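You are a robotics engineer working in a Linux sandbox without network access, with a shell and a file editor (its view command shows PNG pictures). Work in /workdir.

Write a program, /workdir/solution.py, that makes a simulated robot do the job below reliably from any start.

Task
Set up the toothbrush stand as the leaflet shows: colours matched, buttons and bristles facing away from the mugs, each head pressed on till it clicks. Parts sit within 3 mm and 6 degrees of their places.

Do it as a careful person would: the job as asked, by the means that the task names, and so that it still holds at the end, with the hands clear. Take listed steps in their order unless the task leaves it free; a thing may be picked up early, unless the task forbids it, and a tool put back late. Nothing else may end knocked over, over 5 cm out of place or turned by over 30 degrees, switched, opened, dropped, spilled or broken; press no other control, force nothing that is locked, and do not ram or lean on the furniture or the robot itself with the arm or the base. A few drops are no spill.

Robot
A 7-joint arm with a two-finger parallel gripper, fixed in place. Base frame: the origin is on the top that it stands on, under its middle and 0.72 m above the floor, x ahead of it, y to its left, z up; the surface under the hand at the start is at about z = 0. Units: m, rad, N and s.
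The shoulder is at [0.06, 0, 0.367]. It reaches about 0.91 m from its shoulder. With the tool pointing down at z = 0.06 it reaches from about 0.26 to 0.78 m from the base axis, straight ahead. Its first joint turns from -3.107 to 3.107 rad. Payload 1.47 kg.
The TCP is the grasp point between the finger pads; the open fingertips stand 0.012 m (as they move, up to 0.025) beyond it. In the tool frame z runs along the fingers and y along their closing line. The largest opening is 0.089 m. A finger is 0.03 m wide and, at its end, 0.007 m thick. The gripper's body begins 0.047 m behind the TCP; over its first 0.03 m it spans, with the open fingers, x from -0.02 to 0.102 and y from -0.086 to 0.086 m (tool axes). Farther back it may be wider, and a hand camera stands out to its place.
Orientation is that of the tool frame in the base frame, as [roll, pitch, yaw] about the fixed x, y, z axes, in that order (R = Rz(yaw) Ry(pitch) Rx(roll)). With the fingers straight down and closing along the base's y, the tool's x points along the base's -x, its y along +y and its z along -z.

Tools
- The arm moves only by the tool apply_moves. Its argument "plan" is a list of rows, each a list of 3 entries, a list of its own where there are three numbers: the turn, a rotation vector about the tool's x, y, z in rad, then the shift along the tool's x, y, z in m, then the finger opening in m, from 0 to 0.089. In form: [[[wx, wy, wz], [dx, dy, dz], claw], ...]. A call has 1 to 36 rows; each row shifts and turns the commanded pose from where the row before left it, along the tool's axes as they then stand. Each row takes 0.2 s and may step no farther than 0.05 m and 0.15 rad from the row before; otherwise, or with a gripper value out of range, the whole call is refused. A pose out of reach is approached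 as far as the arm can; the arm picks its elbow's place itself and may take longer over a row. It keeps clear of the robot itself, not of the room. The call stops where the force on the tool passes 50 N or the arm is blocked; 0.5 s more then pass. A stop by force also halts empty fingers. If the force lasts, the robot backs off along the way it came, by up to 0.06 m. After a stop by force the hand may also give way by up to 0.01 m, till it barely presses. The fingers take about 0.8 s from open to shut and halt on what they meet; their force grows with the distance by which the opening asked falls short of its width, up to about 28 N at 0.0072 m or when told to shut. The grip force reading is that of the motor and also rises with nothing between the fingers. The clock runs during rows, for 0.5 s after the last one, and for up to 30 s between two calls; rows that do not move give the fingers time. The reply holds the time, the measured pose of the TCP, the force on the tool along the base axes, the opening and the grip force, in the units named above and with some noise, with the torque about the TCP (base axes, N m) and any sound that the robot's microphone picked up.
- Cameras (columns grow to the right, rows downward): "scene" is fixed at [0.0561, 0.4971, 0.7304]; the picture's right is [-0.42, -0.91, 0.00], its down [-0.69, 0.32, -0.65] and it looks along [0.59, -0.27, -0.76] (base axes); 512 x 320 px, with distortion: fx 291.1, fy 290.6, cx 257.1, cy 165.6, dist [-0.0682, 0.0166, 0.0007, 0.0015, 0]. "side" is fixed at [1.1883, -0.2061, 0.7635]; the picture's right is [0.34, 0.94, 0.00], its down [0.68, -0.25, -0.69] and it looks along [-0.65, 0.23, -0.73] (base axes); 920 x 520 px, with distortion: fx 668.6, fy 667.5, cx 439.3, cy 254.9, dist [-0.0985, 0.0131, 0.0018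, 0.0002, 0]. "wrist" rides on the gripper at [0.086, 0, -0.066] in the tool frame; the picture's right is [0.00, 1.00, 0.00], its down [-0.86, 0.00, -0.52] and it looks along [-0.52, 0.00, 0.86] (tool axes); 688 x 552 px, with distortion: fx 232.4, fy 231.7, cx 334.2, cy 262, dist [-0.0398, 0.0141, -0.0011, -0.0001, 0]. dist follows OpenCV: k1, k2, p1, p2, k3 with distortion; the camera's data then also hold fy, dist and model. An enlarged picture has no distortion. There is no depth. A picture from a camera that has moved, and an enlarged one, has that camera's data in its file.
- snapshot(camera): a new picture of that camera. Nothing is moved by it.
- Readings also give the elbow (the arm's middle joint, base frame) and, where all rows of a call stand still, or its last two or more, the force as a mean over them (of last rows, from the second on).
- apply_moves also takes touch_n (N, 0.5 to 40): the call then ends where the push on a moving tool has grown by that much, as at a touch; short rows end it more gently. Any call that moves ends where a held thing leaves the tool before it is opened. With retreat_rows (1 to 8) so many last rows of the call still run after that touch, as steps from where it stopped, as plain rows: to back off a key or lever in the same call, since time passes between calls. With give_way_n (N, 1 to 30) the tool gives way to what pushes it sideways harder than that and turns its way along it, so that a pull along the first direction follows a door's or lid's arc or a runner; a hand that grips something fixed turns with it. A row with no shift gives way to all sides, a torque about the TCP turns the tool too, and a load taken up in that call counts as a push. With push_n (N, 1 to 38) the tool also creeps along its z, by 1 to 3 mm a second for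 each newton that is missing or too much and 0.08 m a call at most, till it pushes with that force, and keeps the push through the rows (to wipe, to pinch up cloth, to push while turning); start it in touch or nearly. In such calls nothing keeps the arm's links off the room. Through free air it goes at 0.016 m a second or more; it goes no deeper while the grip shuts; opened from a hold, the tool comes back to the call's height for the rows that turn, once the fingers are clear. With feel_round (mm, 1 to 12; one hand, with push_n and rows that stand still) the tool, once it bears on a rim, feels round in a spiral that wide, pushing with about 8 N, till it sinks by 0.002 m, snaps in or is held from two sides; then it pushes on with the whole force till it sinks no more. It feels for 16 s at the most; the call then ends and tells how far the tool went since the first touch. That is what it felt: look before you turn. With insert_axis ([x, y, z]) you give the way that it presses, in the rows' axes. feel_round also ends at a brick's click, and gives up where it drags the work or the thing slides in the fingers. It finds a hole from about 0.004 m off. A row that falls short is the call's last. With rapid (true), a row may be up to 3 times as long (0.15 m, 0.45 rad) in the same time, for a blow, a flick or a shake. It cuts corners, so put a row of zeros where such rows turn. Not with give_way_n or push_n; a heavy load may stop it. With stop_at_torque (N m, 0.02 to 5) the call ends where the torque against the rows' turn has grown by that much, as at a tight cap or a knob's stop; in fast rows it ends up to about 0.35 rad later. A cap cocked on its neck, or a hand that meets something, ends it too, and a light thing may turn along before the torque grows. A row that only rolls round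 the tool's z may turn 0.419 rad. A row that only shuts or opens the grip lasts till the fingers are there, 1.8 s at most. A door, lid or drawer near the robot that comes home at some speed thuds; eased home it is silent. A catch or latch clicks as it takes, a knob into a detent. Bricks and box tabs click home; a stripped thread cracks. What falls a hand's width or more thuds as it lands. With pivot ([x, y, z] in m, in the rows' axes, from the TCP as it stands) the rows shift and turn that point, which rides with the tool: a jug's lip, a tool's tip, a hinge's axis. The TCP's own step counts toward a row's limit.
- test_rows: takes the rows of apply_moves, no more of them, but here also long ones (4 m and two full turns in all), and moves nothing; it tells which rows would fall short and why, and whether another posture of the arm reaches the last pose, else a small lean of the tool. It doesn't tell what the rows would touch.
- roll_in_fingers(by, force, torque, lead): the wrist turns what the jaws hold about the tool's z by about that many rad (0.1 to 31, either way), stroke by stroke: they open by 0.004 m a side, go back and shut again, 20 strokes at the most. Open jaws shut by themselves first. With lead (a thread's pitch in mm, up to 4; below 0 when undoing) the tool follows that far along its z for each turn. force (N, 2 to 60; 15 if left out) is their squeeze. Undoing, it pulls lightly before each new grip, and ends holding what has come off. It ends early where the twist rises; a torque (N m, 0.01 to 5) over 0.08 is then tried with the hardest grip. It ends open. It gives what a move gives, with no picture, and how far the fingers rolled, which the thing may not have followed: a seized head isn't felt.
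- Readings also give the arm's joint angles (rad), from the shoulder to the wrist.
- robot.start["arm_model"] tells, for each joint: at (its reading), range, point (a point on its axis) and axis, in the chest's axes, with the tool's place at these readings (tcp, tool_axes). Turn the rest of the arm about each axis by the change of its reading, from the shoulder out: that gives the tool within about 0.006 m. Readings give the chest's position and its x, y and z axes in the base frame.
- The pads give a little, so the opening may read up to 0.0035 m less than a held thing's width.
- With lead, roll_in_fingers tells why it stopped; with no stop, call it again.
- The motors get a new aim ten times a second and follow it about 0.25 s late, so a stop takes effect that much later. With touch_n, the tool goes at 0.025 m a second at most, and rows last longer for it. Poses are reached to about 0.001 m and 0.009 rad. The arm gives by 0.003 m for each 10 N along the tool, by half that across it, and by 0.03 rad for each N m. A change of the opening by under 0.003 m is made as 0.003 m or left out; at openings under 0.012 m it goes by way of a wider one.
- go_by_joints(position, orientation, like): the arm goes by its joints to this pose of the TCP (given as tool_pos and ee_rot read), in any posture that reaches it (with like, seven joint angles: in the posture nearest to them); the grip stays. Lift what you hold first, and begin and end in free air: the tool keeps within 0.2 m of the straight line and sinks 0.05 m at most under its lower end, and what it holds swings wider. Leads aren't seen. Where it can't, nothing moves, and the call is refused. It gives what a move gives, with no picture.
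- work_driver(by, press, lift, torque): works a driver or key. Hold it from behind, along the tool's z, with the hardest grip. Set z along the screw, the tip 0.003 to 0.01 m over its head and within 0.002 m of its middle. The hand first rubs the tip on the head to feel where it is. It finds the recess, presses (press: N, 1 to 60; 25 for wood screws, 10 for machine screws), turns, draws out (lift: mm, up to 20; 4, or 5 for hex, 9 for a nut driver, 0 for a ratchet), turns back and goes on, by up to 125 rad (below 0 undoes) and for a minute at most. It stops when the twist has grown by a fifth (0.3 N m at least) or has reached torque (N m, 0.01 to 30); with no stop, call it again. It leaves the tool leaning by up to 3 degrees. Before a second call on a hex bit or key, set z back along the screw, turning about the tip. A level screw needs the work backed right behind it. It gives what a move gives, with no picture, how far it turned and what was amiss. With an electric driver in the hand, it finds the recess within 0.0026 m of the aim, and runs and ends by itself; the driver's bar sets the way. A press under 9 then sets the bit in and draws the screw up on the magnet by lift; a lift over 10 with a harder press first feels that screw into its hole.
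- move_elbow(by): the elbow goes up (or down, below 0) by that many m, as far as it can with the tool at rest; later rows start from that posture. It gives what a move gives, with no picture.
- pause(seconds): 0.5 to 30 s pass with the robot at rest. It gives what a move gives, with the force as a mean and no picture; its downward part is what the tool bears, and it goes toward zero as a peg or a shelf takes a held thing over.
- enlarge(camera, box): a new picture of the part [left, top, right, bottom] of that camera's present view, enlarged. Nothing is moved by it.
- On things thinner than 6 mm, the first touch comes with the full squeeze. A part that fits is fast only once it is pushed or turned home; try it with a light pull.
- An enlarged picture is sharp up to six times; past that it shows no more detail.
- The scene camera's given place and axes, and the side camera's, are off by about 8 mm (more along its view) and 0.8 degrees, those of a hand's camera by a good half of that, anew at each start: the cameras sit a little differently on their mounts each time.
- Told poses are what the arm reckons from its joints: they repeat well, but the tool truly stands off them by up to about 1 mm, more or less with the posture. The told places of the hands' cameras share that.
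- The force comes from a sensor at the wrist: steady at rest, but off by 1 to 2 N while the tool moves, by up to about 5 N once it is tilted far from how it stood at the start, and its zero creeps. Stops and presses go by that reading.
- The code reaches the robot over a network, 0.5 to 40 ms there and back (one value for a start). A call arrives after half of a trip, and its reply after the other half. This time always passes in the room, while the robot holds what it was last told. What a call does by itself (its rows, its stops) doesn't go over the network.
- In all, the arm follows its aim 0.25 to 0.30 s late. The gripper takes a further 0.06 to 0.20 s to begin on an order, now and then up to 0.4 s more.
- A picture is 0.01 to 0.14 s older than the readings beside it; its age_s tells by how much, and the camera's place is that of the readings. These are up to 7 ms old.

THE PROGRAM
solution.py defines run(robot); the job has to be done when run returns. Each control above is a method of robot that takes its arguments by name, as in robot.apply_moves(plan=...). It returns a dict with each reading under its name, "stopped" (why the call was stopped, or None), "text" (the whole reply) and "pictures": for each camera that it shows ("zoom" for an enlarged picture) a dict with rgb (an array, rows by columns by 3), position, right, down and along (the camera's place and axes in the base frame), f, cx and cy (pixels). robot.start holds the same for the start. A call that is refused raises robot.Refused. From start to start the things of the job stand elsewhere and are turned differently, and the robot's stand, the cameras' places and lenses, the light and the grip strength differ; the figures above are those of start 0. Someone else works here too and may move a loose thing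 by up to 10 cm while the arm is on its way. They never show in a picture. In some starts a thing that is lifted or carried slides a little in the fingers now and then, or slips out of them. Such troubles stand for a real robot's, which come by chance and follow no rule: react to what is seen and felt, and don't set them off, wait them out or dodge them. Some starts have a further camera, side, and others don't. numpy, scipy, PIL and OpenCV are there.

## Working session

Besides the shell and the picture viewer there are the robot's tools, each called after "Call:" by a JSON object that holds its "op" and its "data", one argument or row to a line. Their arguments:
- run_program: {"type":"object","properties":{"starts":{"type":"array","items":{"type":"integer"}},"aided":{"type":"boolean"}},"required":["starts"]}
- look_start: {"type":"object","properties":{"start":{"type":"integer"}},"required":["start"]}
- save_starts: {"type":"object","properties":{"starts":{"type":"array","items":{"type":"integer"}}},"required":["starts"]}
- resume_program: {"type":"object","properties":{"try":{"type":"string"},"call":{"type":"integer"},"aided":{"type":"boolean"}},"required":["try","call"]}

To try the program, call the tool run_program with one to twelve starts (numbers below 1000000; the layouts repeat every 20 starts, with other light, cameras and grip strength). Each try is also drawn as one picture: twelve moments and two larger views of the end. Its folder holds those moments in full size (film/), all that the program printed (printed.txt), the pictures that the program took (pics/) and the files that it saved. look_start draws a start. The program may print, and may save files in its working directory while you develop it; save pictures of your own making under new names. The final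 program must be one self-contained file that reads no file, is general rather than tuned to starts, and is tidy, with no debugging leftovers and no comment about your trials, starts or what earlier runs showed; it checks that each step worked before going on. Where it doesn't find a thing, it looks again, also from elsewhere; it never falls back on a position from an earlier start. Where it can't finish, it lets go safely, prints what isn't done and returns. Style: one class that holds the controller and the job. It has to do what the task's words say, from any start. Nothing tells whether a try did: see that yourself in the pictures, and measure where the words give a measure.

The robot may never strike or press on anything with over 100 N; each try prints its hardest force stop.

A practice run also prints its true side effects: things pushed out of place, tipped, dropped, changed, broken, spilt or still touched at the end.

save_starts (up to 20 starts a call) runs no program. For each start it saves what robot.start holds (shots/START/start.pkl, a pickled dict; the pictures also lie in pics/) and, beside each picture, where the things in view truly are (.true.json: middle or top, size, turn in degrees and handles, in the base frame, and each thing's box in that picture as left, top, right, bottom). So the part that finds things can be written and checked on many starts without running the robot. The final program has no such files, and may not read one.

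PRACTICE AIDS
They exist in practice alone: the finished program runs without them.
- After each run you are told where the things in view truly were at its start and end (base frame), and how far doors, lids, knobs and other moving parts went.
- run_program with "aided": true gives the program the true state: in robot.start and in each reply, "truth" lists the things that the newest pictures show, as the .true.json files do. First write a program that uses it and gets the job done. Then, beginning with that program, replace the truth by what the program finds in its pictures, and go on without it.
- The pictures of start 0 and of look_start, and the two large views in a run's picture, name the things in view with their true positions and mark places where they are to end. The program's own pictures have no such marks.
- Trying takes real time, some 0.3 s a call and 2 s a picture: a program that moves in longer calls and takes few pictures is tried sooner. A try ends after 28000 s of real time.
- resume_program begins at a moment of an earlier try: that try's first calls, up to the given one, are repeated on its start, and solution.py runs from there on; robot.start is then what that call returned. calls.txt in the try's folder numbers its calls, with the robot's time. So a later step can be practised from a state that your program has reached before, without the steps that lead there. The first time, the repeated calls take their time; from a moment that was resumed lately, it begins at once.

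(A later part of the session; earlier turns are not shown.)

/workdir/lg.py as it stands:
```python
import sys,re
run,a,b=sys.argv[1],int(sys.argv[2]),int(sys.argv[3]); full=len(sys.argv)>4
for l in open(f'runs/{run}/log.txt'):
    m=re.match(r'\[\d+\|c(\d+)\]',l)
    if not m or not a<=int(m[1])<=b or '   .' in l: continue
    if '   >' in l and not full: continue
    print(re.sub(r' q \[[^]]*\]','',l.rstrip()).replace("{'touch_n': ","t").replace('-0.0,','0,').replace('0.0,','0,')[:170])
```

View /workdir/runs/013_start100/film.png

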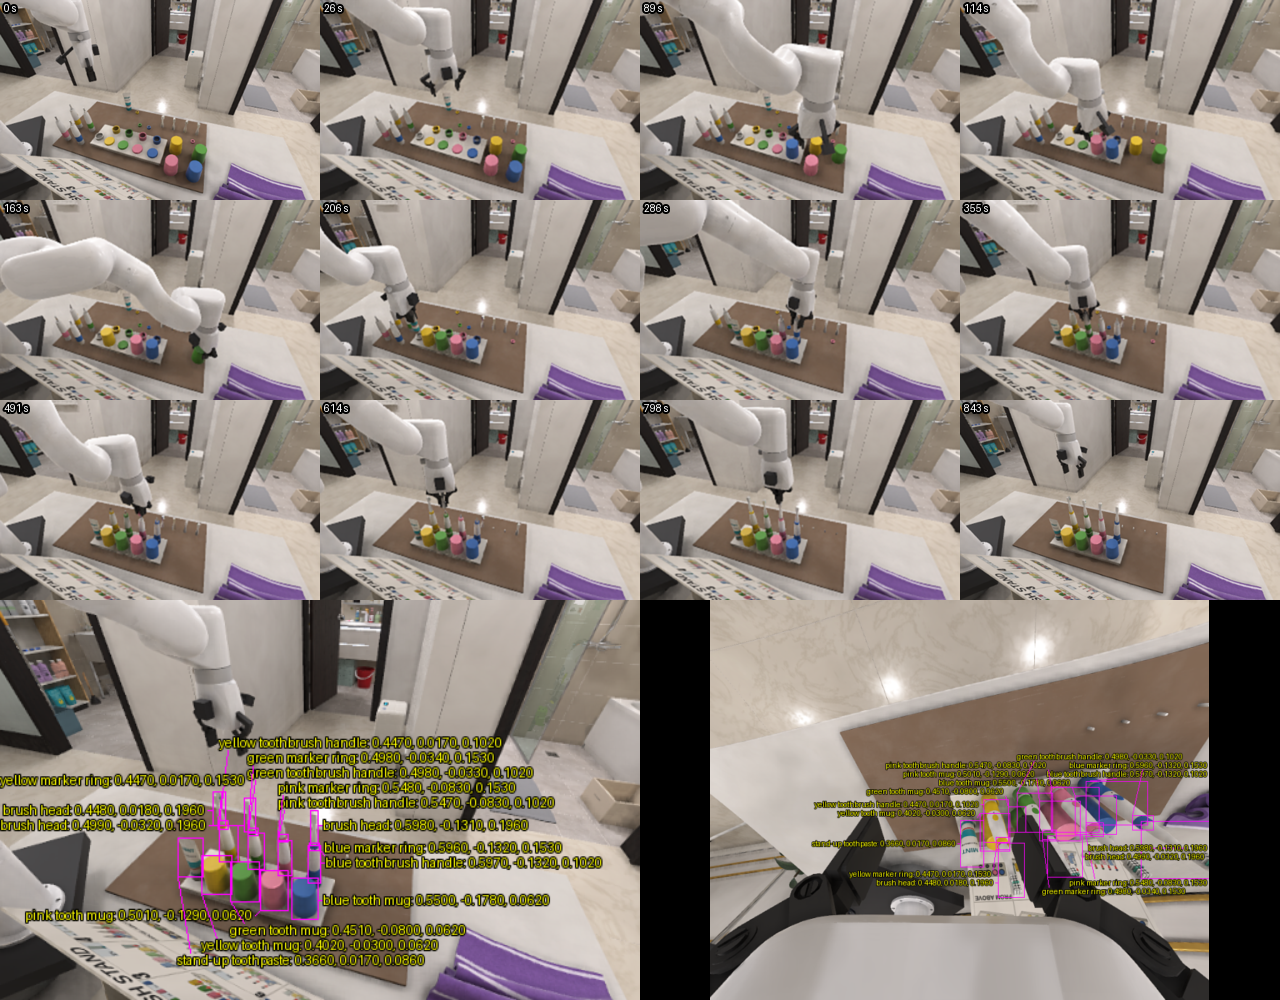

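```bash
cd /workdir && for r in 013_start100 013_start102 011_start0 011_start1 011_start2 011_start4 011_start8; do echo $r $(ls -l --time-style=full-iso runs/$r/d0*.jpg | head -1 | cut -c30-70) $(ls -l --time-style=full-iso runs/$r/log.txt | cut -c28-70) $(ls runs/$r/pics/*.png | wc -l); done; python3 lg.py 013_start100 316 430 f | grep -v "   >.*None" | cut -c1-150
```

```text
013_start100 3 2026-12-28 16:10:03.996914272 +0000 run 133 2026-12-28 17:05:05.744534289 +0000 run 177
013_start102 6 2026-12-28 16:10:00.073897067 +0000 run 643 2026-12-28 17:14:44.312561949 +0000 run 186
011_start0 6 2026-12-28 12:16:25.218406226 +0000 run 026 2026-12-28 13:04:21.424064210 +0000 run 170
011_start1 4 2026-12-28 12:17:11.964691713 +0000 run 281 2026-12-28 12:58:28.217969032 +0000 run 161
011_start2 9 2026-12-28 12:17:06.995079208 +0000 run 177 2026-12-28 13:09:37.076125157 +0000 run 220
011_start4 0 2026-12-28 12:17:10.536146554 +0000 run 0804 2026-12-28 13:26:43.598619193 +0000 ru 303
011_start8 9 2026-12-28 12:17:06.964971803 +0000 run 875 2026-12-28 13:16:03.072383416 +0000 run 237
[534|c316] load head 1.36 1.36 (447.1,17.1,182.5) yaw 135.0 tilt 0.1 change d[-0.1, 0.2, -0.3] r[0.1, -0.2, -0.1]
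[536|c317]   > 3  [0.4448, 0.0164, 0.2132] F [0.5, -0.1, 0.3] w 0.0139 28.2
[537|c318]   > 6 t4} [0.4446, 0.0162, 0.2115] F [0.1, -0.3, 3.8] w 0.0139 27.8
[537|c318] entry d[0.3, 0, 0.8] r[0.1, -0.2, -0.1]
[539|c319]   > 24 t6} [0.4451, 0.016, 0.2113] F [0.4, -0.3, 0.0] w 0.0139 28.2 stopped in row 6: TOUCH
[539|c319] down d[0.8, -0.2, 19.6] r[0.3, -0.3, -0.1]
[539|c320] load head 1.34 1.34 (447.6,16.8,176.7) yaw 134.7 tilt 0.5 change d[0.1, 0, 0.5] r[0, 0.1, -0.1]
[540|c321]   > 4  [0.443, 0.0161, 0.2177] F [0.5, -0.3, 0.0] w 0.0139 28.0
[540|c322] seat yellow handle 1.21 (446.5,16.9,25.6) yaw 134.7 tilt 0.0 change d[-0.5, -0.4, -0.4] r[0, 0, -0.1]
[540|c323] load head 1.33 1.33 (444.7,16.7,183.4) yaw 135.2 tilt 0.7 change d[-0.1, -0.2, -0.3] r[0.1, -0.1, -0.1]
[542|c324]   > 4  [0.4446, 0.0165, 0.2138] F [0.3, -0.5, 0.1] w 0.0139 28.2
[544|c325]   > 6 t4} [0.4449, 0.0154, 0.2117] F [0.4, -0.2, 0.9] w 0.0139 27.7 stopped in row 6: TOUCH
[544|c325] entry d[0.5, -0.5, 0.8] r[0.1, 0.4, 0.1]
[544|c325] down d[0.5, -0.5, 19.8] r[0.1, 0.4, 0.1]
[544|c326] load head 1.34 1.34 (446.8,16.2,177.1) yaw 134.8 tilt 0.2 change d[0, 0.1, 0.2] r[-0.1, 0.3, -0.0]
[545|c327]   > 4  [0.4451, 0.0156, 0.2168] F [0.4, -0.3, -0.1] w 0.0139 27.7
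[545|c328] seat yellow handle 1.28 (446.5,16.7,25.6) yaw 134.6 tilt 0.0 change d[-0.6, -0.5, -0.4] r[0, 0, -0.1]
[545|c329] load head 1.33 1.33 (447.0,16.1,182.5) yaw 134.8 tilt 0.3 change d[-0.1, 0.3, -0.3] r[0, -0.1, 0.0]
[547|c330]   > 3  [0.4451, 0.0169, 0.214] F [0.3, -0.4, 0.1] w 0.0139 27.8
[548|c331]   > 6 t4} [0.4453, 0.0166, 0.2097] F [0.6, -0.2, 0.2] w 0.0139 27.9
[548|c331] entry d[0.9, 0.4, -1.2] r[-0.2, -0.1, 0.0]
[551|c332]   > 22 t6} [0.4464, 0.0169, 0.2057] F [0.2, -0.4, 2.5] w 0.0139 27.9 stopped in row 9: TOUCH
[551|c332] down d[2.0, 0.7, 13.8] r[-0.1, -0.2, -0.4]
[551|c333] load head 1.31 1.31 (448.6,17.5,171.4) yaw 134.4 tilt 0.3 change d[0, -0.2, 0.1] r[0.1, 0.1, 0.0]
[552|c334]   > 4  [0.4446, 0.0156, 0.2053] F [0.8, 0, 5.5] w 0.0139 27.6
[552|c334] stroke [0.4 0.3 5.5] d[0.2, -0.4, 13.3] r[0.3, 0.1, 0.1]
[554|c335]   > 3  [0.4449, 0.0165, 0.2047] F [1.0, -0.4, 8.1] w 0.0139 27.4
[554|c335] stroke [ 0.6 -0.1  8.1] d[0.5, 0.5, 12.7] r[-0.3, -0.2, 0.1]
[555|c336]   > 3  [0.4452, 0.0157, 0.2039] F [0.9, 0.2, 10.3] w 0.0139 27.8
[555|c336] stroke [ 0.5  0.5 10.3] d[0.8, -0.3, 11.9] r[0, -0.3, -0.0]
[556|c337]   > 4  [0.4431, 0.0158, 0.1991] F [0.9, -0.2, 6.2] w 0.0139 28.2
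[556|c337] stroke [0.5 0.1 6.2] d[-1.3, -0.2, 7.1] r[0.3, 0.2, 0.1]
[558|c338]   > 4  [0.4433, 0.0161, 0.1994] F [0.7, -0.3, 2.6] w 0.0139 27.8
[558|c338] stroke [0.3 0.  2.6] d[-1.1, 0.1, 7.4] r[-0.2, 0.4, 0.1]
[559|c339]   > 3  [0.4433, 0.0163, 0.1984] F [0.5, -0.3, 0.1] w 0.0301 0.1
[562|c340]   > 11  [0.443, 0.0163, 0.2885] F [0.3, -0.2, -0.1] w 0.0301 0.1
[562|c341] placed head [1.1, 1.09, 1.06] (445.7,16.5,160.4) yaw 135.1 tilt 0.2 d[-0.8, -0.2, 2.8] r[0.1, 0.2, 0.4]
[565|c342]   > 10  [0.4463, 0.0162, 0.289] F [0.4, -0.4, 0.2] w 0.0 22.4
[567|c343]   > 6  [0.4462, 0.0169, 0.2668] F [0.5, -0.3, 0.1] w 0.0 21.8
[568|c344]   > 12 t3} [0.4469, 0.0169, 0.2649] F [0.2, -0.3, 0.5] w 0.0 22.3 stopped in row 5: TOUCH
[569|c345]   > 3  [0.4464, 0.0166, 0.2646] F [0.3, -0.2, 3.4] w 0.0 22.3
[569|c345] stroke [-0.1  0.2  3.2] d[0, -0.1, 5.7] r[0.1, 0.1, 0.1]
[570|c346]   > 3  [0.4473, 0.0165, 0.2642] F [0, -0.4, 8.5] w 0.0 21.9
[570|c346] stroke [-0.4  0.   8.3] d[0.9, -0.2, 5.3] r[0.1, -0.3, 0.1]
[572|c347]   > 4  [0.4474, 0.0168, 0.2638] F [0, -0.3, 10.2] w 0.0 22.3
[572|c347] stroke [-0.4  0.1 10. ] d[1.0, 0.1, 4.9] r[-0.1, 0, -0.4]
[573|c348]   > 4  [0.4469, 0.0167, 0.2633] F [0.1, -0.1, 13.1] w 0.0 22.3
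[573|c348] stroke [-0.3  0.3 12.9] d[0.5, 0, 4.4] r[0.1, -0.2, 0.1]
[574|c349]   > 3  [0.4467, 0.0169, 0.2628] F [0.1, -0.2, 16.7] w 0.0 22.1
[574|c349] stroke [-0.3  0.2 16.5] d[0.3, 0.2, 3.9] r[0.1, -0.4, 0.1]
[576|c350]   > 3  [0.4476, 0.0166, 0.2624] F [-0.1, 0, 20.1] w 0.0 22.0
[576|c350] stroke [-0.5  0.4 19.9] d[1.2, -0.1, 3.5] r[0.1, -0.2, 0.1]
[577|c351]   > 4  [0.4473, 0.0165, 0.2619] F [0.2, 0, 23.0] w 0.0 21.8
[577|c351] stroke [-0.2  0.4 22.8] d[0.9, -0.2, 3.0] r[-0.5, 0.1, 0.2]
[578|c352]   > 4  [0.4469, 0.0165, 0.2616] F [0.1, -0.1, 26.3] w 0.0 21.7
[578|c352] stroke [-0.3  0.3 26.1] d[0.5, -0.2, 2.7] r[0.1, -0.1, -0.3]
[579|c353]   > 3  [0.4466, 0.0172, 0.2575] F [0.3, 0, 24.3] w 0.0 22.3  heard: snap
[579|c353] stroke [-0.1  0.4 24.1] d[0.2, 0.5, -1.4] r[0, 0, 0.1]
[581|c354]   > 3  [0.4448, 0.0163, 0.2577] F [1.0, -0.3, 18.2] w 0.0 21.7
[581|c354] stroke [ 0.6  0.1 18. ] d[-1.6, -0.4, -1.2] r[0.1, 0.2, 0.2]
[582|c355]   > 4  [0.4445, 0.0168, 0.2579] F [1.0, -0.5, 11.7] w 0.0 22.3
[582|c355] stroke [ 0.6 -0.1 11.5] d[-1.9, 0.1, -1.0] r[-0.1, 0.4, -0.3]
[583|c356]   > 4  [0.4445, 0.0162, 0.2582] F [0.9, -0.1, 5.1] w 0.0 21.9
[583|c356] stroke [0.5 0.3 4.9] d[-1.9, -0.5, -0.7] r[0, 0.3, 0.2]
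[585|c357]   > 4  [0.4459, 0.0172, 0.2582] F [0.5, -0.4, 2.7] w 0.0 23.2
[585|c357] stroke [0.1 0.  2.5] d[-0.5, 0.5, -0.7] r[-0.1, 0.5, 0.2]
[586|c358]   > 4  [0.4454, 0.0172, 0.2674] F [0.6, -0.4, -0.1] w 0.0 21.8
[587|c359]   > 2  [0.4453, 0.017, 0.2829] F [0.4, -0.5, -0.1] w 0.04 0.0
[587|c360] placed head [1.72, 1.69, 1.61] (446.7,17.0,156.7) yaw 134.6 tilt 0.3 d[0.2, 0.3, -0.9] r[0.1, -0.3, -0.1]
[587|c360] RESULT head yellow
[587|c360] PLAN head green 0.1 lean -0.0 heading 120 (497.3,-32.7,157.0) yaw 134.7 tilt 0.1
[597|c361]   > 26  [0.7125, -0.0943, 0.13] F [0.4, -0.3, 0.1] w 0.0301 0.0
[598|c363]   > 2  [0.7124, -0.0917, 0.13] F [0.3, -0.3, -0.1] w 0.0301 0.2
[598|c364] sight head 1.55 (713.8,-90.9,8.0) yaw 148.4 tilt 0.0 d[0.9, 1.0, -0.0] r[0, 0, -0.5]
[599|c365]   > 2  [0.7142, -0.0907, 0.1297] F [0.3, -0.4, 0.0] w 0.0301 0.1
[604|c366]   > 23 t5} [0.7141, -0.0911, 0.0441] F [0.4, -0.3, 0.1] w 0.0301 0.2
[604|c367] sight head 1.23 (713.8,-89.6,8.0) yaw 149.6 tilt 0.0 d[0, 1.3, -0.0] r[0, 0, 1.3]
[606|c368]   > 2  [0.7137, -0.0897, 0.0432] F [0.4, -0.4, 0.1] w 0.0301 0.0
[607|c369]   > 3  [0.7137, -0.0897, 0.0432] F [0.2, -0.3, 0.3] w 0.0139 27.2
[609|c370]   > 7  [0.7137, -0.0895, 0.0771] F [0.3, -0.3, -0.2] w 0.0139 27.9
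[609|c371] load head 1.3 1.3 (713.5,-90.3,41.8) yaw 149.6 tilt 0.8 change d[-0.9, -0.3, 0.1] r[-0.8, 0.3, -0.0]
[614|c372]   > 20  [0.4979, -0.0326, 0.2332] F [0.5, -0.5, 0.0] w 0.0139 28.3
[614|c373] load head 1.14 1.14 (496.7,-33.8,197.3) yaw 134.9 tilt 0.3 change d[-0.5, 0, 0.7] r[0, 0.1, 0.0]
[616|c374]   > 5  [0.4988, -0.0312, 0.2187] F [0.3, -0.2, 0.0] w 0.0139 28.1
[616|c375] seat green handle 1.47 (497.3,-32.4,25.4) yaw 134.8 tilt 0.0 change d[1.0, 0.1, -0.6] r[0, 0, 0.1]
[616|c376] load head 1.17 1.17 (497.8,-32.3,182.7) yaw 134.3 tilt 0.4 change d[0.1, 0.1, 0.0] r[0, 0.1, 0.1]
[618|c377]   > 3  [0.4981, -0.0308, 0.215] F [0.5, -0.5, 0.0] w 0.0139 27.8
[620|c378]   > 6 t4} [0.499, -0.0312, 0.211] F [0.4, -0.3, -0.2] w 0.0139 27.9
[620|c378] entry d[0.6, -0.1, -1.3] r[-0.1, 0.1, 0.1]
[623|c379]   > 22 t6} [0.5, -0.0318, 0.2059] F [0.2, -0.2, 2.6] w 0.0139 27.9 stopped in row 11: TOUCH
[623|c379] down d[1.6, -0.7, 12.6] r[-0.2, -0.2, 0.1]
[623|c380] load head 1.19 1.19 (498.9,-33.2,170.0) yaw 134.8 tilt 0.2 change d[0, -0.2, -0.0] r[0, 0, 0.1]
[626|c381]   > 4  [0.4986, -0.0307, 0.2053] F [0.8, -0.5, 5.1] w 0.0139 28.2
[626|c381] stroke [0.3 0.  5.1] d[0, 0.4, 12.0] r[0.3, 0, -0.3]
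[627|c382]   > 3  [0.4989, -0.0308, 0.2042] F [0.2, -0.2, 7.8] w 0.0139 28.0
[627|c382] stroke [-0.3  0.3  7.8] d[0.3, 0.3, 10.9] r[0, -0.3, -0.0]
[628|c383]   > 3  [0.4979, -0.0312, 0.1995] F [0.8, -0.1, 4.2] w 0.0139 27.7
[628|c383] stroke [0.3 0.4 4.2] d[-0.7, -0.1, 6.2] r[-0.2, 0.1, -0.0]
[629|c384]   > 4  [0.498, -0.0314, 0.1998] F [0.6, -0.3, 0.8] w 0.0139 27.9
[629|c384] stroke [0.1 0.2 0.8] d[-0.6, -0.3, 6.5] r[0.3, 0, -0.0]
[631|c385]   > 3  [0.498, -0.0314, 0.1997] F [0.4, -0.4, -0.1] w 0.0301 0.1
[633|c386]   > 10  [0.4985, -0.0302, 0.2858] F [0.4, -0.3, -0.2] w 0.0301 0.1
[633|c387] placed head [1.49, 1.47, 1.43] (496.9,-33.4,161.3) yaw 133.5 tilt 0.3 d[-0.5, -1.0, 3.9] r[-0.1, 0.2, -1.2]
[637|c388]   > 10  [0.4975, -0.0328, 0.2859] F [0.5, -0.3, -0.2] w 0.0 22.1
[638|c389]   > 5  [0.4972, -0.0325, 0.2677] F [0.5, -0.6, 0.1] w 0.0 22.3
[640|c390]   > 14 t3} [0.4978, -0.0325, 0.2652] F [0.5, -0.2, 0.6] w 0.0 22.7 stopped in row 5: TOUCH
[641|c391]   > 3  [0.4976, -0.0324, 0.2648] F [0.1, -0.1, 3.5] w 0.0 21.7
[641|c391] stroke [-0.4  0.2  3.7] d[0.2, 0, 6.2] r[-0.2, 0.1, 0.3]
[642|c392]   > 3  [0.4987, -0.0329, 0.2643] F [0, -0.1, 6.9] w 0.0 21.9
[642|c392] stroke [-0.5  0.2  7.1] d[1.3, -0.5, 5.7] r[-0.3, -0.1, -0.3]
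[643|c393]   > 4  [0.4977, -0.0324, 0.2637] F [0.3, -0.5, 9.7] w 0.0 21.8
[643|c393] stroke [-0.2 -0.2  9.9] d[0.3, 0, 5.1] r[0.4, -0.3, 0.3]
[644|c394]   > 3  [0.4982, -0.0325, 0.2632] F [0, -0.6, 12.8] w 0.0 22.2
[644|c394] stroke [-0.5 -0.3 13. ] d[0.8, -0.1, 4.6] r[0, -0.3, -0.2]
[646|c395]   > 3  [0.4985, -0.0329, 0.2626] F [0.2, -0.1, 15.6] w 0.0 22.0
[646|c395] stroke [-0.3  0.2 15.8] d[1.1, -0.5, 4.0] r[-0.1, 0, 0.3]
[647|c396]   > 4  [0.4982, -0.0318, 0.2621] F [0.1, -0.4, 19.0] w 0.0 22.4
[647|c396] stroke [-0.4 -0.1 19.2] d[0.8, 0.6, 3.5] r[-0.1, -0.4, -0.2]
[648|c397]   > 4  [0.4984, -0.0326, 0.2618] F [0.1, -0.1, 21.7] w 0.0 21.9
[648|c397] stroke [-0.4  0.2 21.9] d[1.0, -0.2, 3.2] r[-0.1, 0.1, -0.1]
[650|c398]   > 4  [0.4969, -0.0328, 0.2584] F [0.4, -0.3, 1.7] w 0.0 21.6 stopped in row 4: the force on the tool passed its limit at 50 N (the readin
[650|c398] SETBACK the move was stopped: stopped in row 4: the force on the tool passed its limit at 50 N (the readings are from after the stop); the 
[652|c399]   > 6  [0.4969, -0.0323, 0.2992] F [0.5, -0.4, -0.1] w 0.0 22.6  stops so far: 1, the hardest at 50 N
[652|c399] PLAN head green 0.1 lean -0.0 heading 120 (497.4,-32.4,157.4) yaw 134.7 tilt 0.0
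[655|c400]   > 10  [0.4967, -0.0339, 0.2991] F [0.4, -0.2, -0.2] w 0.0301 0.0  stops so far: 1, the hardest at 50 N
[656|c402]   > 2  [0.4973, -0.0326, 0.2837] F [0.3, -0.4, 0.1] w 0.0301 0.1  stops so far: 1, the hardest at 50 N
[656|c403] sight head 1.62 (497.3,-32.6,156.9) yaw 135.4 tilt 0.3 d[0.4, 0.8, -4.4] r[0.1, -0.6, 2.0]
[656|c404] placed head [1.62, 1.59, 1.54] (497.3,-32.5,157.0) yaw 135.5 tilt 0.3 d[0, -0.1, -0.3] r[0, -0.4, 0.7]
[659|c405]   > 10  [0.4972, -0.0331, 0.2833] F [0.4, -0.1, -0.1] w 0.0 22.6  stops so far: 1, the hardest at 50 N
[661|c406]   > 6  [0.4974, -0.0319, 0.263] F [0.5, -0.3, -0.1] w 0.0 22.8  stops so far: 1, the hardest at 50 N
[663|c407]   > 9 t3} [0.498, -0.0322, 0.2587] F [0.6, -0.1, 0.7] w 0.0 22.7 stopped in row 9: TOUCH stops so far: 1, the hardest at 50 N
[664|c408]   > 3  [0.498, -0.0327, 0.2583] F [0.2, -0.1, 4.8] w 0.0 21.8  stops so far: 1, the hardest at 50 N
[664|c408] stroke [-0.2  0.   4.9] d[0.6, -0.3, -0.3] r[0, -0.1, -0.2]
[666|c409]   > 3  [0.4984, -0.0325, 0.2582] F [0, -0.2, 8.4] w 0.0 22.0  stops so far: 1, the hardest at 50 N
[666|c409] stroke [-0.4 -0.1  8.5] d[1.0, -0.1, -0.4] r[-0.1, -0.5, 0.3]
[667|c410]   > 4  [0.4982, -0.0323, 0.2579] F [0.4, -0.2, 11.4] w 0.0 22.0  stops so far: 1, the hardest at 50 N
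[667|c410] stroke [ 0.  -0.1 11.5] d[0.8, 0.1, -0.7] r[0, 0.1, 0.3]
[668|c411]   > 3  [0.4987, -0.0322, 0.2578] F [0, -0.2, 14.6] w 0.0 22.1  stops so far: 1, the hardest at 50 N
[668|c411] stroke [-0.4 -0.1 14.7] d[1.3, 0.2, -0.8] r[0.1, -0.2, -0.2]
[670|c412]   > 4  [0.4987, -0.0325, 0.2576] F [0, 0, 19.3] w 0.0 21.7  stops so far: 1, the hardest at 50 N
[670|c412] stroke [-0.4  0.1 19.4] d[1.3, -0.1, -1.0] r[-0.4, -0.3, -0.2]
[671|c413]   > 4  [0.4982, -0.0326, 0.2576] F [0.1, 0, 22.2] w 0.0 21.6  stops so far: 1, the hardest at 50 N
[671|c413] stroke [-0.3  0.1 22.3] d[0.8, -0.2, -1.0] r[-0.1, -0.2, 0.2]
[672|c414]   > 3  [0.4986, -0.0332, 0.2576] F [0.1, 0.1, 25.2] w 0.0 22.2  stops so far: 1, the hardest at 50 N
[672|c414] stroke [-0.3  0.2 25.3] d[1.2, -0.8, -1.0] r[-0.1, -0.3, 0.2]
[674|c415]   > 4  [0.4982, -0.0329, 0.2575] F [0.3, -0.2, 29.9] w 0.0 21.6  stops so far: 1, the hardest at 50 N
[674|c415] stroke [-0.1 -0.1 30. ] d[0.8, -0.5, -1.1] r[-0.1, 0.2, -0.2]
[675|c416]   > 4  [0.4985, -0.0325, 0.2575] F [0, -0.1, 33.1] w 0.0 21.9  stops so far: 1, the hardest at 50 N
[675|c416] stroke [-0.4  0.  33.2] d[1.1, -0.1, -1.1] r[0.1, -0.4, -0.2]
[676|c417]   > 4  [0.4984, -0.0325, 0.2574] F [0.3, -0.1, 36.5] w 0.0 22.5  stops so far: 1, the hardest at 50 N
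[676|c417] stroke [-0.1  0.  36.6] d[1.0, -0.1, -1.2] r[-0.2, 0.1, 0.2]
[678|c418]   > 4  [0.4981, -0.0321, 0.2574] F [0.3, -0.2, 39.4] w 0.0 22.3  stops so far: 1, the hardest at 50 N
[678|c418] stroke [-0.1 -0.1 39.5] d[0.7, 0.3, -1.2] r[0.2, -0.3, 0.1]
[679|c419]   > 3  [0.4985, -0.0326, 0.2573] F [0.2, 0, 44.2] w 0.0 21.5  stops so far: 1, the hardest at 50 N
[679|c419] stroke [-0.2  0.1 44.3] d[1.1, -0.2, -1.3] r[-0.3, -0.4, 0.1]
[680|c420]   > 3  [0.4966, -0.033, 0.2573] F [0.8, -0.1, 37.7] w 0.0 22.4  stops so far: 1, the hardest at 50 N
[680|c420] stroke [ 0.4  0.  37.8] d[-0.8, -0.6, -1.3] r[0.1, 0.1, -0.0]
[681|c421]   > 3  [0.4961, -0.0323, 0.2575] F [1.2, -0.4, 31.6] w 0.0 22.2  stops so far: 1, the hardest at 50 N
[681|c421] stroke [ 0.8 -0.3 31.7] d[-1.3, 0.1, -1.1] r[0.2, 0.3, -0.0]
[682|c422]   > 4  [0.4956, -0.0325, 0.2576] F [1.3, -0.5, 25.2] w 0.0 22.1  stops so far: 1, the hardest at 50 N
[682|c422] stroke [ 0.9 -0.4 25.3] d[-1.8, -0.1, -1.0] r[0.1, 0.6, -0.1]
[684|c423]   > 4  [0.4952, -0.0321, 0.2576] F [1.2, -0.7, 19.2] w 0.0 21.9  stops so far: 1, the hardest at 50 N
[684|c423] stroke [ 0.8 -0.6 19.3] d[-2.2, 0.3, -1.0] r[0.1, 0.2, -0.1]
[685|c424]   > 4  [0.496, -0.0319, 0.2578] F [1.1, -0.6, 14.2] w 0.0 21.5  stops so far: 1, the hardest at 50 N
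[685|c424] stroke [ 0.7 -0.5 14.3] d[-1.4, 0.5, -0.8] r[0.1, 0.5, -0.1]
[687|c425]   > 4  [0.4957, -0.0323, 0.258] F [0.9, -0.3, 8.3] w 0.0 22.1  stops so far: 1, the hardest at 50 N
[687|c425] stroke [ 0.5 -0.2  8.4] d[-1.7, 0.1, -0.6] r[-0.2, 0.1, 0.2]
[688|c426]   > 4  [0.4968, -0.0323, 0.2582] F [0.8, -0.2, 3.5] w 0.0 22.0  stops so far: 1, the hardest at 50 N
[688|c426] stroke [ 0.4 -0.1  3.6] d[-0.6, 0.1, -0.4] r[-0.1, 0.3, 0.2]
[689|c427]   > 4  [0.4954, -0.0317, 0.2671] F [0.5, -0.4, -0.3] w 0.0 22.7  stops so far: 1, the hardest at 50 N
[690|c428]   > 2  [0.4957, -0.0316, 0.2822] F [0.5, -0.3, -0.3] w 0.04 0.0  stops so far: 1, the hardest at 50 N
[690|c429] placed head [1.71, 1.68, 1.65] (497.2,-33.4,156.2) yaw 136.5 tilt 0.4 d[-0.1, -1.0, -1.2] r[0.2, -0.4, 1.8]
[690|c429] RESULT head green
[690|c429] PLAN head blue 0.9 lean -0.3 heading 45 (596.4,-131.9,157.0) yaw 134.7 tilt 0.1
[698|c430]   > 26  [0.7912, -0.181, 0.1326] F [0.3, -0.2, -0.2] w 0.0301 0.0  stops so far: 1, the hardest at 50 N
```

```bash
cd /workdir && grep "c398\]   >" runs/013_start100/log.txt; grep -n "SETBACK\|PLAN head\|RESULT head\|placed head\|placed tube\|elbow\|still\|snap" runs/013_start102/log.txt | cut -c1-170
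```

```text
[650|c398]   > 4  [0.4969, -0.0328, 0.2584] F [0.4, -0.3, 1.7] w 0.0 21.6 q [-0.6, -0.0, 0.5, 2.3, 0.0, 0.9, -0.9] stopped in row 4: the force on the tool passed its limit at 50 N (the readings are from after the stop); the commanded pose is now the measured one heard: snap stops so far: 1, the hardest at 50 N
191:[219|c127] placed tube [1.22, 1.16, 1.16] (268.3,-146.1,25.6) yaw 90.2 tilt 0.1 d[-0.9, -0.7, -0.4] r[0.1, -0.0, 0.0]
391:[506|c301] PLAN head green 0.1 lean -0.0 heading 60 (327.0,-273.0,157.3) yaw 90.3 tilt 0.0
423:[557|c328] placed head [1.42, 1.41, 1.38] (326.5,-272.9,161.0) yaw 84.2 tilt 0.6 d[-0.7, 0.2, 3.4] r[0.1, 0.6, -6.1]
440:[577|c341] placed head [1.55, 1.53, 1.47] (327.0,-273.1,160.6) yaw 85.0 tilt 0.4 d[-0.2, 0.1, 3.0] r[0.0, -0.4, -5.3]
459:[598|c355] placed head [1.55, 1.52, 1.47] (327.2,-272.9,160.3) yaw 86.8 tilt 0.4 d[-0.0, 0.3, 2.7] r[-0.1, -0.4, -3.5]
473:[612|c364]   > 3  [0.3268, -0.273, 0.2576] F [0.0, -0.3, 15.0] w 0.0 21.9 q [-0.9, -0.2, 0.1, 2.5, 0.0, 0.9, -0.8]  heard: snap
481:[616|c369] placed head [1.5, 1.46, 1.42] (327.3,-273.2,156.7) yaw 86.4 tilt 0.5 d[0.1, -0.0, -0.8] r[-0.1, -0.5, -3.9]
482:[616|c369] RESULT head green
483:[616|c369] PLAN head yellow 0.1 lean -0.0 heading 60 (326.9,-204.1,157.1) yaw 90.3 tilt 0.0
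515:[663|c396] placed head [1.2, 1.2, 1.16] (326.5,-203.7,160.9) yaw 82.4 tilt 2.3 d[-1.1, 0.4, 3.2] r[-0.3, 2.3, -7.9]
532:[683|c409] placed head [1.28, 1.27, 1.21] (327.2,-203.8,160.6) yaw 84.6 tilt 0.5 d[-0.3, 0.3, 2.9] r[-0.5, -0.1, -5.7]
551:[704|c423] placed head [1.4, 1.37, 1.32] (327.7,-203.8,161.3) yaw 85.6 tilt 0.2 d[0.2, 0.2, 3.5] r[-0.0, -0.1, -4.7]
570:[725|c437] placed head [1.41, 1.38, 1.33] (328.0,-203.8,161.4) yaw 87.1 tilt 0.2 d[0.4, 0.3, 3.7] r[-0.0, -0.2, -3.2]
588:[742|c448]   > 4  [0.3276, -0.2039, 0.2575] F [0.2, -0.1, 21.4] w 0.0 21.7 q [-0.6, -0.4, -0.1, 2.6, -0.0, 0.9, -0.6]  heard: snap
598:[748|c454] placed head [1.5, 1.45, 1.38] (327.8,-203.7,156.6) yaw 87.1 tilt 0.4 d[0.2, 0.4, -1.1] r[-0.0, -0.4, -3.2]
599:[748|c454] RESULT head yellow
600:[748|c454] PLAN head blue 0.0 lean -0.0 heading 90 (328.5,-413.9,157.1) yaw 90.3 tilt 0.0
652:[806|c495] placed head [1.52, 1.49, 1.08] (327.3,-414.8,160.4) yaw 85.3 tilt 0.4 d[-1.0, -0.7, 2.9] r[0.1, -0.4, -4.9]
671:[827|c509] placed head [1.67, 1.66, 0.78] (327.4,-414.6,160.1) yaw 91.9 tilt 0.5 d[-0.9, -0.5, 2.6] r[0.4, -0.3, 1.7]
693:[845|c522]   > 3  [0.3273, -0.4133, 0.2572] F [0.1, 0.0, 25.4] w 0.0 22.4 q [-0.8, 0.2, -0.2, 2.1, 0.0, 0.9, -1.0]  heard: snap
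707:[854|c530] placed head [1.68, 1.64, 1.62] (328.1,-414.2,156.5) yaw 92.8 tilt 0.4 d[-0.2, -0.1, -0.9] r[-0.3, -0.3, 2.5]
708:[854|c530] RESULT head blue
709:[854|c530] PLAN head pink 0.5 lean 0.1 heading 120 (327.7,-344.0,157.2) yaw 90.3 tilt 0.0
741:[897|c557] placed head [0.65, 1.51, 1.47] (327.1,-343.8,164.2) yaw 89.8 tilt 0.4 d[-0.5, 0.1, 6.6] r[0.1, 0.3, -0.4]
757:[913|c567]   > 4  [0.3268, -0.3433, 0.2575] F [-0.1, -0.2, 15.4] w 0.0 21.6 q [-0.7, -0.0, -0.2, 2.3, -0.0, 0.9, -0.9]  heard: snap
767:[919|c573] placed head [1.69, 1.62, 1.59] (327.1,-343.9,156.7) yaw 89.8 tilt 0.4 d[-0.5, -0.0, -0.9] r[-0.3, -0.3, -0.4]
768:[919|c573] RESULT head pink
775:[944|c589] still there blue mug 1.6 d[0.8, 0.2, -0.3] r[-0.0, 0.1, 0.0]
776:[944|c589] still there pink mug 1.65 d[-0.0, 0.5, -0.7] r[-0.1, 0.1, -0.0]
777:[944|c589] still there green mug 1.56 d[-0.7, -0.4, -0.0] r[-0.0, -0.0, -0.0]
778:[944|c589] still there yellow mug 1.79 d[-0.9, -0.0, -0.2] r[-0.0, -0.1, 0.0]
779:[944|c589] still there blue handle 1.58 d[0.2, -0.8, -0.2] r[0.2, 0.1, -0.0]
780:[944|c589] still there pink handle 1.55 d[-0.2, -0.8, -0.4] r[0.1, -0.2, -0.0]
781:[944|c589] still there green handle 1.62 d[-0.1, -0.4, -0.2] r[0.1, -0.1, 0.0]
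782:[944|c589] still there yellow handle 1.54 d[-0.3, -0.2, -0.2] r[-0.0, -0.1, 0.0]
783:[944|c589] still there blue ring 1.74 d[0.2, -0.6, -0.3] r[0.0, -0.0, 0.0]
784:[944|c589] still there pink ring 1.68 d[-1.0, -0.1, -0.7] r[-0.0, -0.0, 0.0]
785:[944|c589] still there green ring 1.75 d[-0.1, 0.2, -0.6] r[0.1, 0.0, -0.0]
786:[944|c589] still there yellow ring 1.81 d[-0.4, 0.6, -0.4] r[0.1, -0.0, -0.0]
787:[944|c589] still there tube 1.29 d[-0.5, -0.3, 0.7] r[-0.1, 0.4, 0.0]
788:[944|c589] still there head 1.19 d[0.3, -0.1, 1.0] r[0.3, -0.0, 0.0]
789:[944|c589] still there head 1.3 d[0.9, -0.9, 0.4] r[-0.2, 0.6, -0.0]
790:[944|c589] still there head 1.39 d[-0.1, -0.2, 1.2] r[0.1, 0.0, 0.0]
791:[944|c589] still there head 1.18 d[0.0, -0.8, 0.8] r[0.1, 0.1, 0.0]
```

```bash
cd /workdir && python3 lg.py 013_start102 369 440 f | cut -c1-140
```

```text
[616|c369] placed head [1.5, 1.46, 1.42] (327.3,-273.2,156.7) yaw 86.4 tilt 0.5 d[0.1, 0, -0.8] r[-0.1, -0.5, -3.9]
[616|c369] RESULT head green
[616|c369] PLAN head yellow 0.1 lean -0.0 heading 60 (326.9,-204.1,157.1) yaw 90.3 tilt 0.0
[625|c370]   > 20  [0.4406, -0.4083, 0.1298] F [-0.1, 0, -0.4] w 0.0299 0.1
[626|c372]   > 2  [0.4391, -0.4083, 0.1299] F [-0.2, -0.1, -0.5] w 0.0299 0.0
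[626|c373] sight head 1.62 (440.2,-409.3,8.0) yaw 73.3 tilt 0.0 d[0.1, -0.7, -0.0] r[0, 0, -2.5]
[627|c374]   > 2  [0.4405, -0.4089, 0.1298] F [-0.2, -0.3, -0.2] w 0.0299 0.1
[632|c375]   > 23 t5} [0.4414, -0.4088, 0.044] F [0.2, 0.1, -0.2] w 0.0299 0.0
[632|c376] sight head 1.39 (440.3,-409.5,8.0) yaw 73.7 tilt 0.0 d[0, -0.2, 0.0] r[0, 0, 0.4]
[633|c377]   > 2  [0.4407, -0.4095, 0.0431] F [0.2, -0.1, 0.0] w 0.0299 0.0
[635|c378]   > 3  [0.44, -0.4093, 0.043] F [-0.6, 0.1, -0.3] w 0.0137 28.1
[637|c379]   > 7  [0.4402, -0.4097, 0.0787] F [-0.1, -0.1, -0.3] w 0.0137 27.8
[637|c380] load head 1.05 1.05 (440.9,-408.4,41.1) yaw 73.5 tilt 3.0 change d[-0.8, -1.4, 2.6] r[0.4, 3.0, 0.2]
[643|c381]   > 23  [0.327, -0.2067, 0.2341] F [-0.2, 0.2, -0.7] w 0.0137 27.6
[643|c382] load head 0.94 0.94 (325.2,-204.5,196.4) yaw 90.6 tilt 0.2 change d[-0.1, 0.2, 0.2] r[0.1, 0.1, 0.1]
[646|c383]   > 5  [0.3288, -0.2065, 0.2206] F [0, 0, -0.4] w 0.0137 27.8
[646|c384] seat yellow handle 1.51 (327.6,-204.1,25.7) yaw 90.9 tilt 0.0 change d[0.9, 0, -0.3] r[0, 0, -0.1]
[646|c385] load head 0.91 0.91 (327.0,-204.3,182.9) yaw 90.0 tilt 0.2 change d[0.1, 0, -0.0] r[-0.1, -0.2, 0.1]
[648|c386]   > 3  [0.3293, -0.2065, 0.2176] F [-0.1, 0, -0.4] w 0.0137 27.9
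[650|c387]   > 6 t4} [0.3292, -0.2058, 0.2125] F [0.2, -0.2, -0.4] w 0.0137 27.8
[650|c387] entry d[-0.1, 0.3, -1.9] r[-0.1, -0.3, -0.2]
[653|c388]   > 22 t6} [0.3297, -0.2063, 0.2057] F [-0.3, 0, 1.3] w 0.0137 28.0 stopped in row 12: TOUCH
[653|c388] down d[0.4, -0.2, 10.3] r[-0.1, -0.3, -0.2]
[653|c389] load head 0.93 0.93 (328.4,-204.3,168.2) yaw 90.0 tilt 0.3 change d[0.2, -0.1, -0.2] r[0.2, -0.4, 0.1]
[655|c390]   > 4  [0.3291, -0.2059, 0.205] F [-0.1, 0.3, 4.4] w 0.0137 27.8
[655|c390] stroke [0.1 0.1 5.1] d[0.2, 0, 9.7] r[0, 0.4, 0.2]
[656|c391]   > 3  [0.33, -0.2069, 0.2044] F [-0.8, 0.4, 7.6] w 0.0137 28.1
[656|c391] stroke [-0.6  0.2  8.3] d[1.1, -1.0, 9.1] r[0.1, -0.2, 0.2]
[658|c392]   > 4  [0.3285, -0.2053, 0.1995] F [0.1, -0.3, 3.6] w 0.0137 27.9
[658|c392] stroke [ 0.3 -0.5  4.3] d[-0.4, 0.6, 4.2] r[0.2, 0, -0.3]
[659|c393]   > 3  [0.3284, -0.2051, 0.1998] F [0, -0.1, 0.6] w 0.0137 27.6
[659|c393] stroke [ 0.2 -0.3  1.3] d[-0.5, 0.8, 4.5] r[-0.3, 0.2, 0.3]
[660|c394]   > 3  [0.3284, -0.2051, 0.1998] F [-0.2, 0.1, -0.3] w 0.031 0.0
[663|c395]   > 10  [0.3275, -0.2048, 0.2853] F [0, -0.1, -0.5] w 0.031 0.0
[663|c396] placed head [1.2, 1.2, 1.16] (326.5,-203.7,160.9) yaw 82.4 tilt 2.3 d[-1.1, 0.4, 3.2] r[-0.3, 2.3, -7.9]
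[664|c397]   > 3  [0.3277, -0.2036, 0.2835] F [0.1, -0.2, -0.1] w 0.031 0.0
[669|c398]   > 23 t5} [0.3282, -0.2036, 0.1956] F [-0.1, 0.2, -0.5] w 0.031 0.0
[669|c399] sight head 1.27 (326.5,-203.4,162.2) yaw 88.1 tilt 1.3 d[0, 0.2, 1.2] r[-0.7, -1.4, 5.7]
[670|c400]   > 3  [0.3271, -0.2031, 0.197] F [-0.2, -0.4, -0.4] w 0.031 0.1
[672|c401]   > 3  [0.3271, -0.2032, 0.197] F [0, -0.4, -0.3] w 0.0133 27.8
[673|c402]   > 3  [0.3276, -0.2037, 0.1968] F [-0.6, -0.2, 2.9] w 0.0133 27.3
[673|c402] stroke [-0.4 -0.4  3.6] d[0.5, -0.5, -0.2] r[-0.2, 0, 0.0]
[674|c403]   > 3  [0.3281, -0.2039, 0.1963] F [-0.6, -0.1, 7.0] w 0.0133 27.7
[674|c403] stroke [-0.4 -0.3  7.7] d[1.0, -0.7, -0.7] r[-0.3, -0.3, 0.0]
[676|c404]   > 4  [0.3278, -0.2042, 0.1953] F [-0.7, -0.1, 9.5] w 0.0133 28.0
[676|c404] stroke [-0.5 -0.3 10.2] d[0.7, -1.0, -1.7] r[0.3, -0.1, 0.1]
[677|c405]   > 6  [0.3275, -0.2028, 0.1949] F [0, -1.0, 10.0] w 0.0133 28.4
[679|c406]   > 3  [0.326, -0.2021, 0.1956] F [0.8, -0.7, 2.7] w 0.0133 28.2
[679|c406] stroke [ 1.  -0.9  3.4] d[-1.1, 1.1, -1.4] r[0.2, -0.1, 0.0]
[680|c407]   > 3  [0.3245, -0.2011, 0.1935] F [0, -0.1, -0.3] w 0.031 0.0
[683|c408]   > 10  [0.3245, -0.2013, 0.2825] F [-0.2, 0, -0.4] w 0.031 0.0
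[683|c409] placed head [1.28, 1.27, 1.21] (327.2,-203.8,160.6) yaw 84.6 tilt 0.5 d[-0.3, 0.3, 2.9] r[-0.5, -0.1, -5.7]
[684|c410]   > 2  [0.327, -0.203, 0.2826] F [-0.3, 0.1, -0.2] w 0.031 0.1
[689|c411]   > 23 t5} [0.3273, -0.2041, 0.1948] F [0, 0, -0.1] w 0.031 0.1
[689|c412] sight head 1.28 (327.3,-203.5,161.5) yaw 88.8 tilt 1.7 d[0.1, 0.3, 1.0] r[-0.7, -1.0, 4.2]
[690|c413]   > 3  [0.327, -0.203, 0.197] F [-0.1, -0.1, -0.4] w 0.031 0.0
[692|c414]   > 3  [0.327, -0.203, 0.197] F [-0.3, 0, -0.4] w 0.0137 27.8
[693|c415]   > 3  [0.3274, -0.2035, 0.1968] F [-0.4, -0.1, 3.3] w 0.0137 28.2
[693|c415] stroke [-0.2 -0.3  4. ] d[0.4, -0.5, -0.2] r[-0.1, -0.1, -0.0]
[694|c416]   > 3  [0.3279, -0.2045, 0.1965] F [-0.8, -0.1, 8.8] w 0.0137 28.3
[694|c416] stroke [-0.6 -0.3  9.5] d[0.9, -1.5, -0.5] r[-0.3, -0.3, -0.0]
[695|c417]   > 4  [0.3282, -0.2033, 0.1962] F [-1.0, -0.3, 12.1] w 0.0137 27.9
[695|c417] stroke [-0.8 -0.5 12.8] d[1.2, -0.3, -0.8] r[-0.2, 0, -0.0]
[697|c418]   > 6  [0.327, -0.2024, 0.1956] F [-0.2, -0.8, 10.1] w 0.0137 28.0
[698|c419]   > 3  [0.3258, -0.2024, 0.1962] F [0.4, -0.6, 4.9] w 0.0137 27.9
[698|c419] stroke [ 0.6 -0.8  5.6] d[-1.2, 0.6, -0.8] r[0.1, 0.1, -0.0]
[700|c420]   > 4  [0.3253, -0.2022, 0.1966] F [0.4, -0.4, 0.3] w 0.0137 27.7
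[700|c420] stroke [ 0.6 -0.6  1. ] d[-1.7, 0.8, -0.4] r[0.4, 0.4, -0.1]
[701|c421]   > 3  [0.3253, -0.2022, 0.1966] F [0, 0, -0.3] w 0.031 0.1
[704|c422]   > 10  [0.3253, -0.2019, 0.2828] F [-0.2, -0.1, -0.3] w 0.031 0.1
[704|c423] placed head [1.4, 1.37, 1.32] (327.7,-203.8,161.3) yaw 85.6 tilt 0.2 d[0.2, 0.2, 3.5] r[0, -0.1, -4.7]
[705|c424]   > 2  [0.328, -0.2039, 0.2836] F [-0.2, 0, -0.3] w 0.031 0.1
[710|c425]   > 23 t5} [0.3271, -0.2033, 0.1955] F [0.1, -0.2, -0.2] w 0.031 0.0
[710|c426] sight head 1.3 (327.8,-203.6,161.9) yaw 88.6 tilt 1.2 d[0.1, 0.2, 0.7] r[-0.5, -0.8, 3.1]
[711|c427]   > 2  [0.3272, -0.2031, 0.1969] F [0.2, 0, -0.1] w 0.031 0.1
[712|c428]   > 3  [0.3272, -0.2031, 0.1969] F [-0.1, -0.3, -0.2] w 0.0137 28.0
[714|c429]   > 3  [0.3278, -0.2037, 0.1965] F [-0.3, 0.1, 3.4] w 0.0137 28.1
[714|c429] stroke [-0.1 -0.1  4.1] d[0.6, -0.6, -0.4] r[0, 0, -0.0]
[715|c430]   > 4  [0.3287, -0.204, 0.1963] F [-0.8, -0.1, 9.0] w 0.0137 28.3
[715|c430] stroke [-0.6 -0.3  9.7] d[1.5, -0.9, -0.6] r[-0.3, -0.2, -0.0]
[716|c431]   > 4  [0.3282, -0.2041, 0.1962] F [-0.8, -0.5, 12.5] w 0.0137 27.5
[716|c431] stroke [-0.6 -0.7 13.2] d[1.0, -1.0, -0.7] r[0.3, -0.2, -0.1]
[718|c432]   > 6  [0.3277, -0.2028, 0.1958] F [-0.7, -0.8, 12.1] w 0.0137 27.9
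[719|c433]   > 3  [0.3258, -0.2025, 0.1963] F [0.3, -0.5, 5.6] w 0.0137 28.2
[719|c433] stroke [ 0.5 -0.7  6.3] d[-1.4, 0.6, -0.6] r[0.3, 0.1, 0.1]
[721|c434]   > 4  [0.3255, -0.2017, 0.1965] F [0.3, -0.7, 0.5] w 0.0137 28.4
[721|c434] stroke [ 0.5 -0.9  1.2] d[-1.7, 1.4, -0.4] r[-0.2, 0.4, 0.1]
[722|c435]   > 3  [0.3256, -0.2017, 0.1965] F [-0.1, -0.2, -0.4] w 0.031 0.0
[725|c436]   > 10  [0.3255, -0.2019, 0.2838] F [-0.1, 0.1, -0.4] w 0.031 0.0
[725|c437] placed head [1.41, 1.38, 1.33] (328.0,-203.8,161.4) yaw 87.1 tilt 0.2 d[0.4, 0.3, 3.7] r[0, -0.2, -3.2]
[728|c438]   > 10  [0.3282, -0.2045, 0.2837] F [0, -0.2, -0.6] w 0.0 22.7
[729|c439]   > 5  [0.3268, -0.2034, 0.2676] F [0, 0, -0.5] w 0.0 22.7
[732|c440]   > 13 t3} [0.3278, -0.2042, 0.2636] F [0, -0.3, 0.0] w 0.0 22.3 stopped in row 8: TOUCH
```

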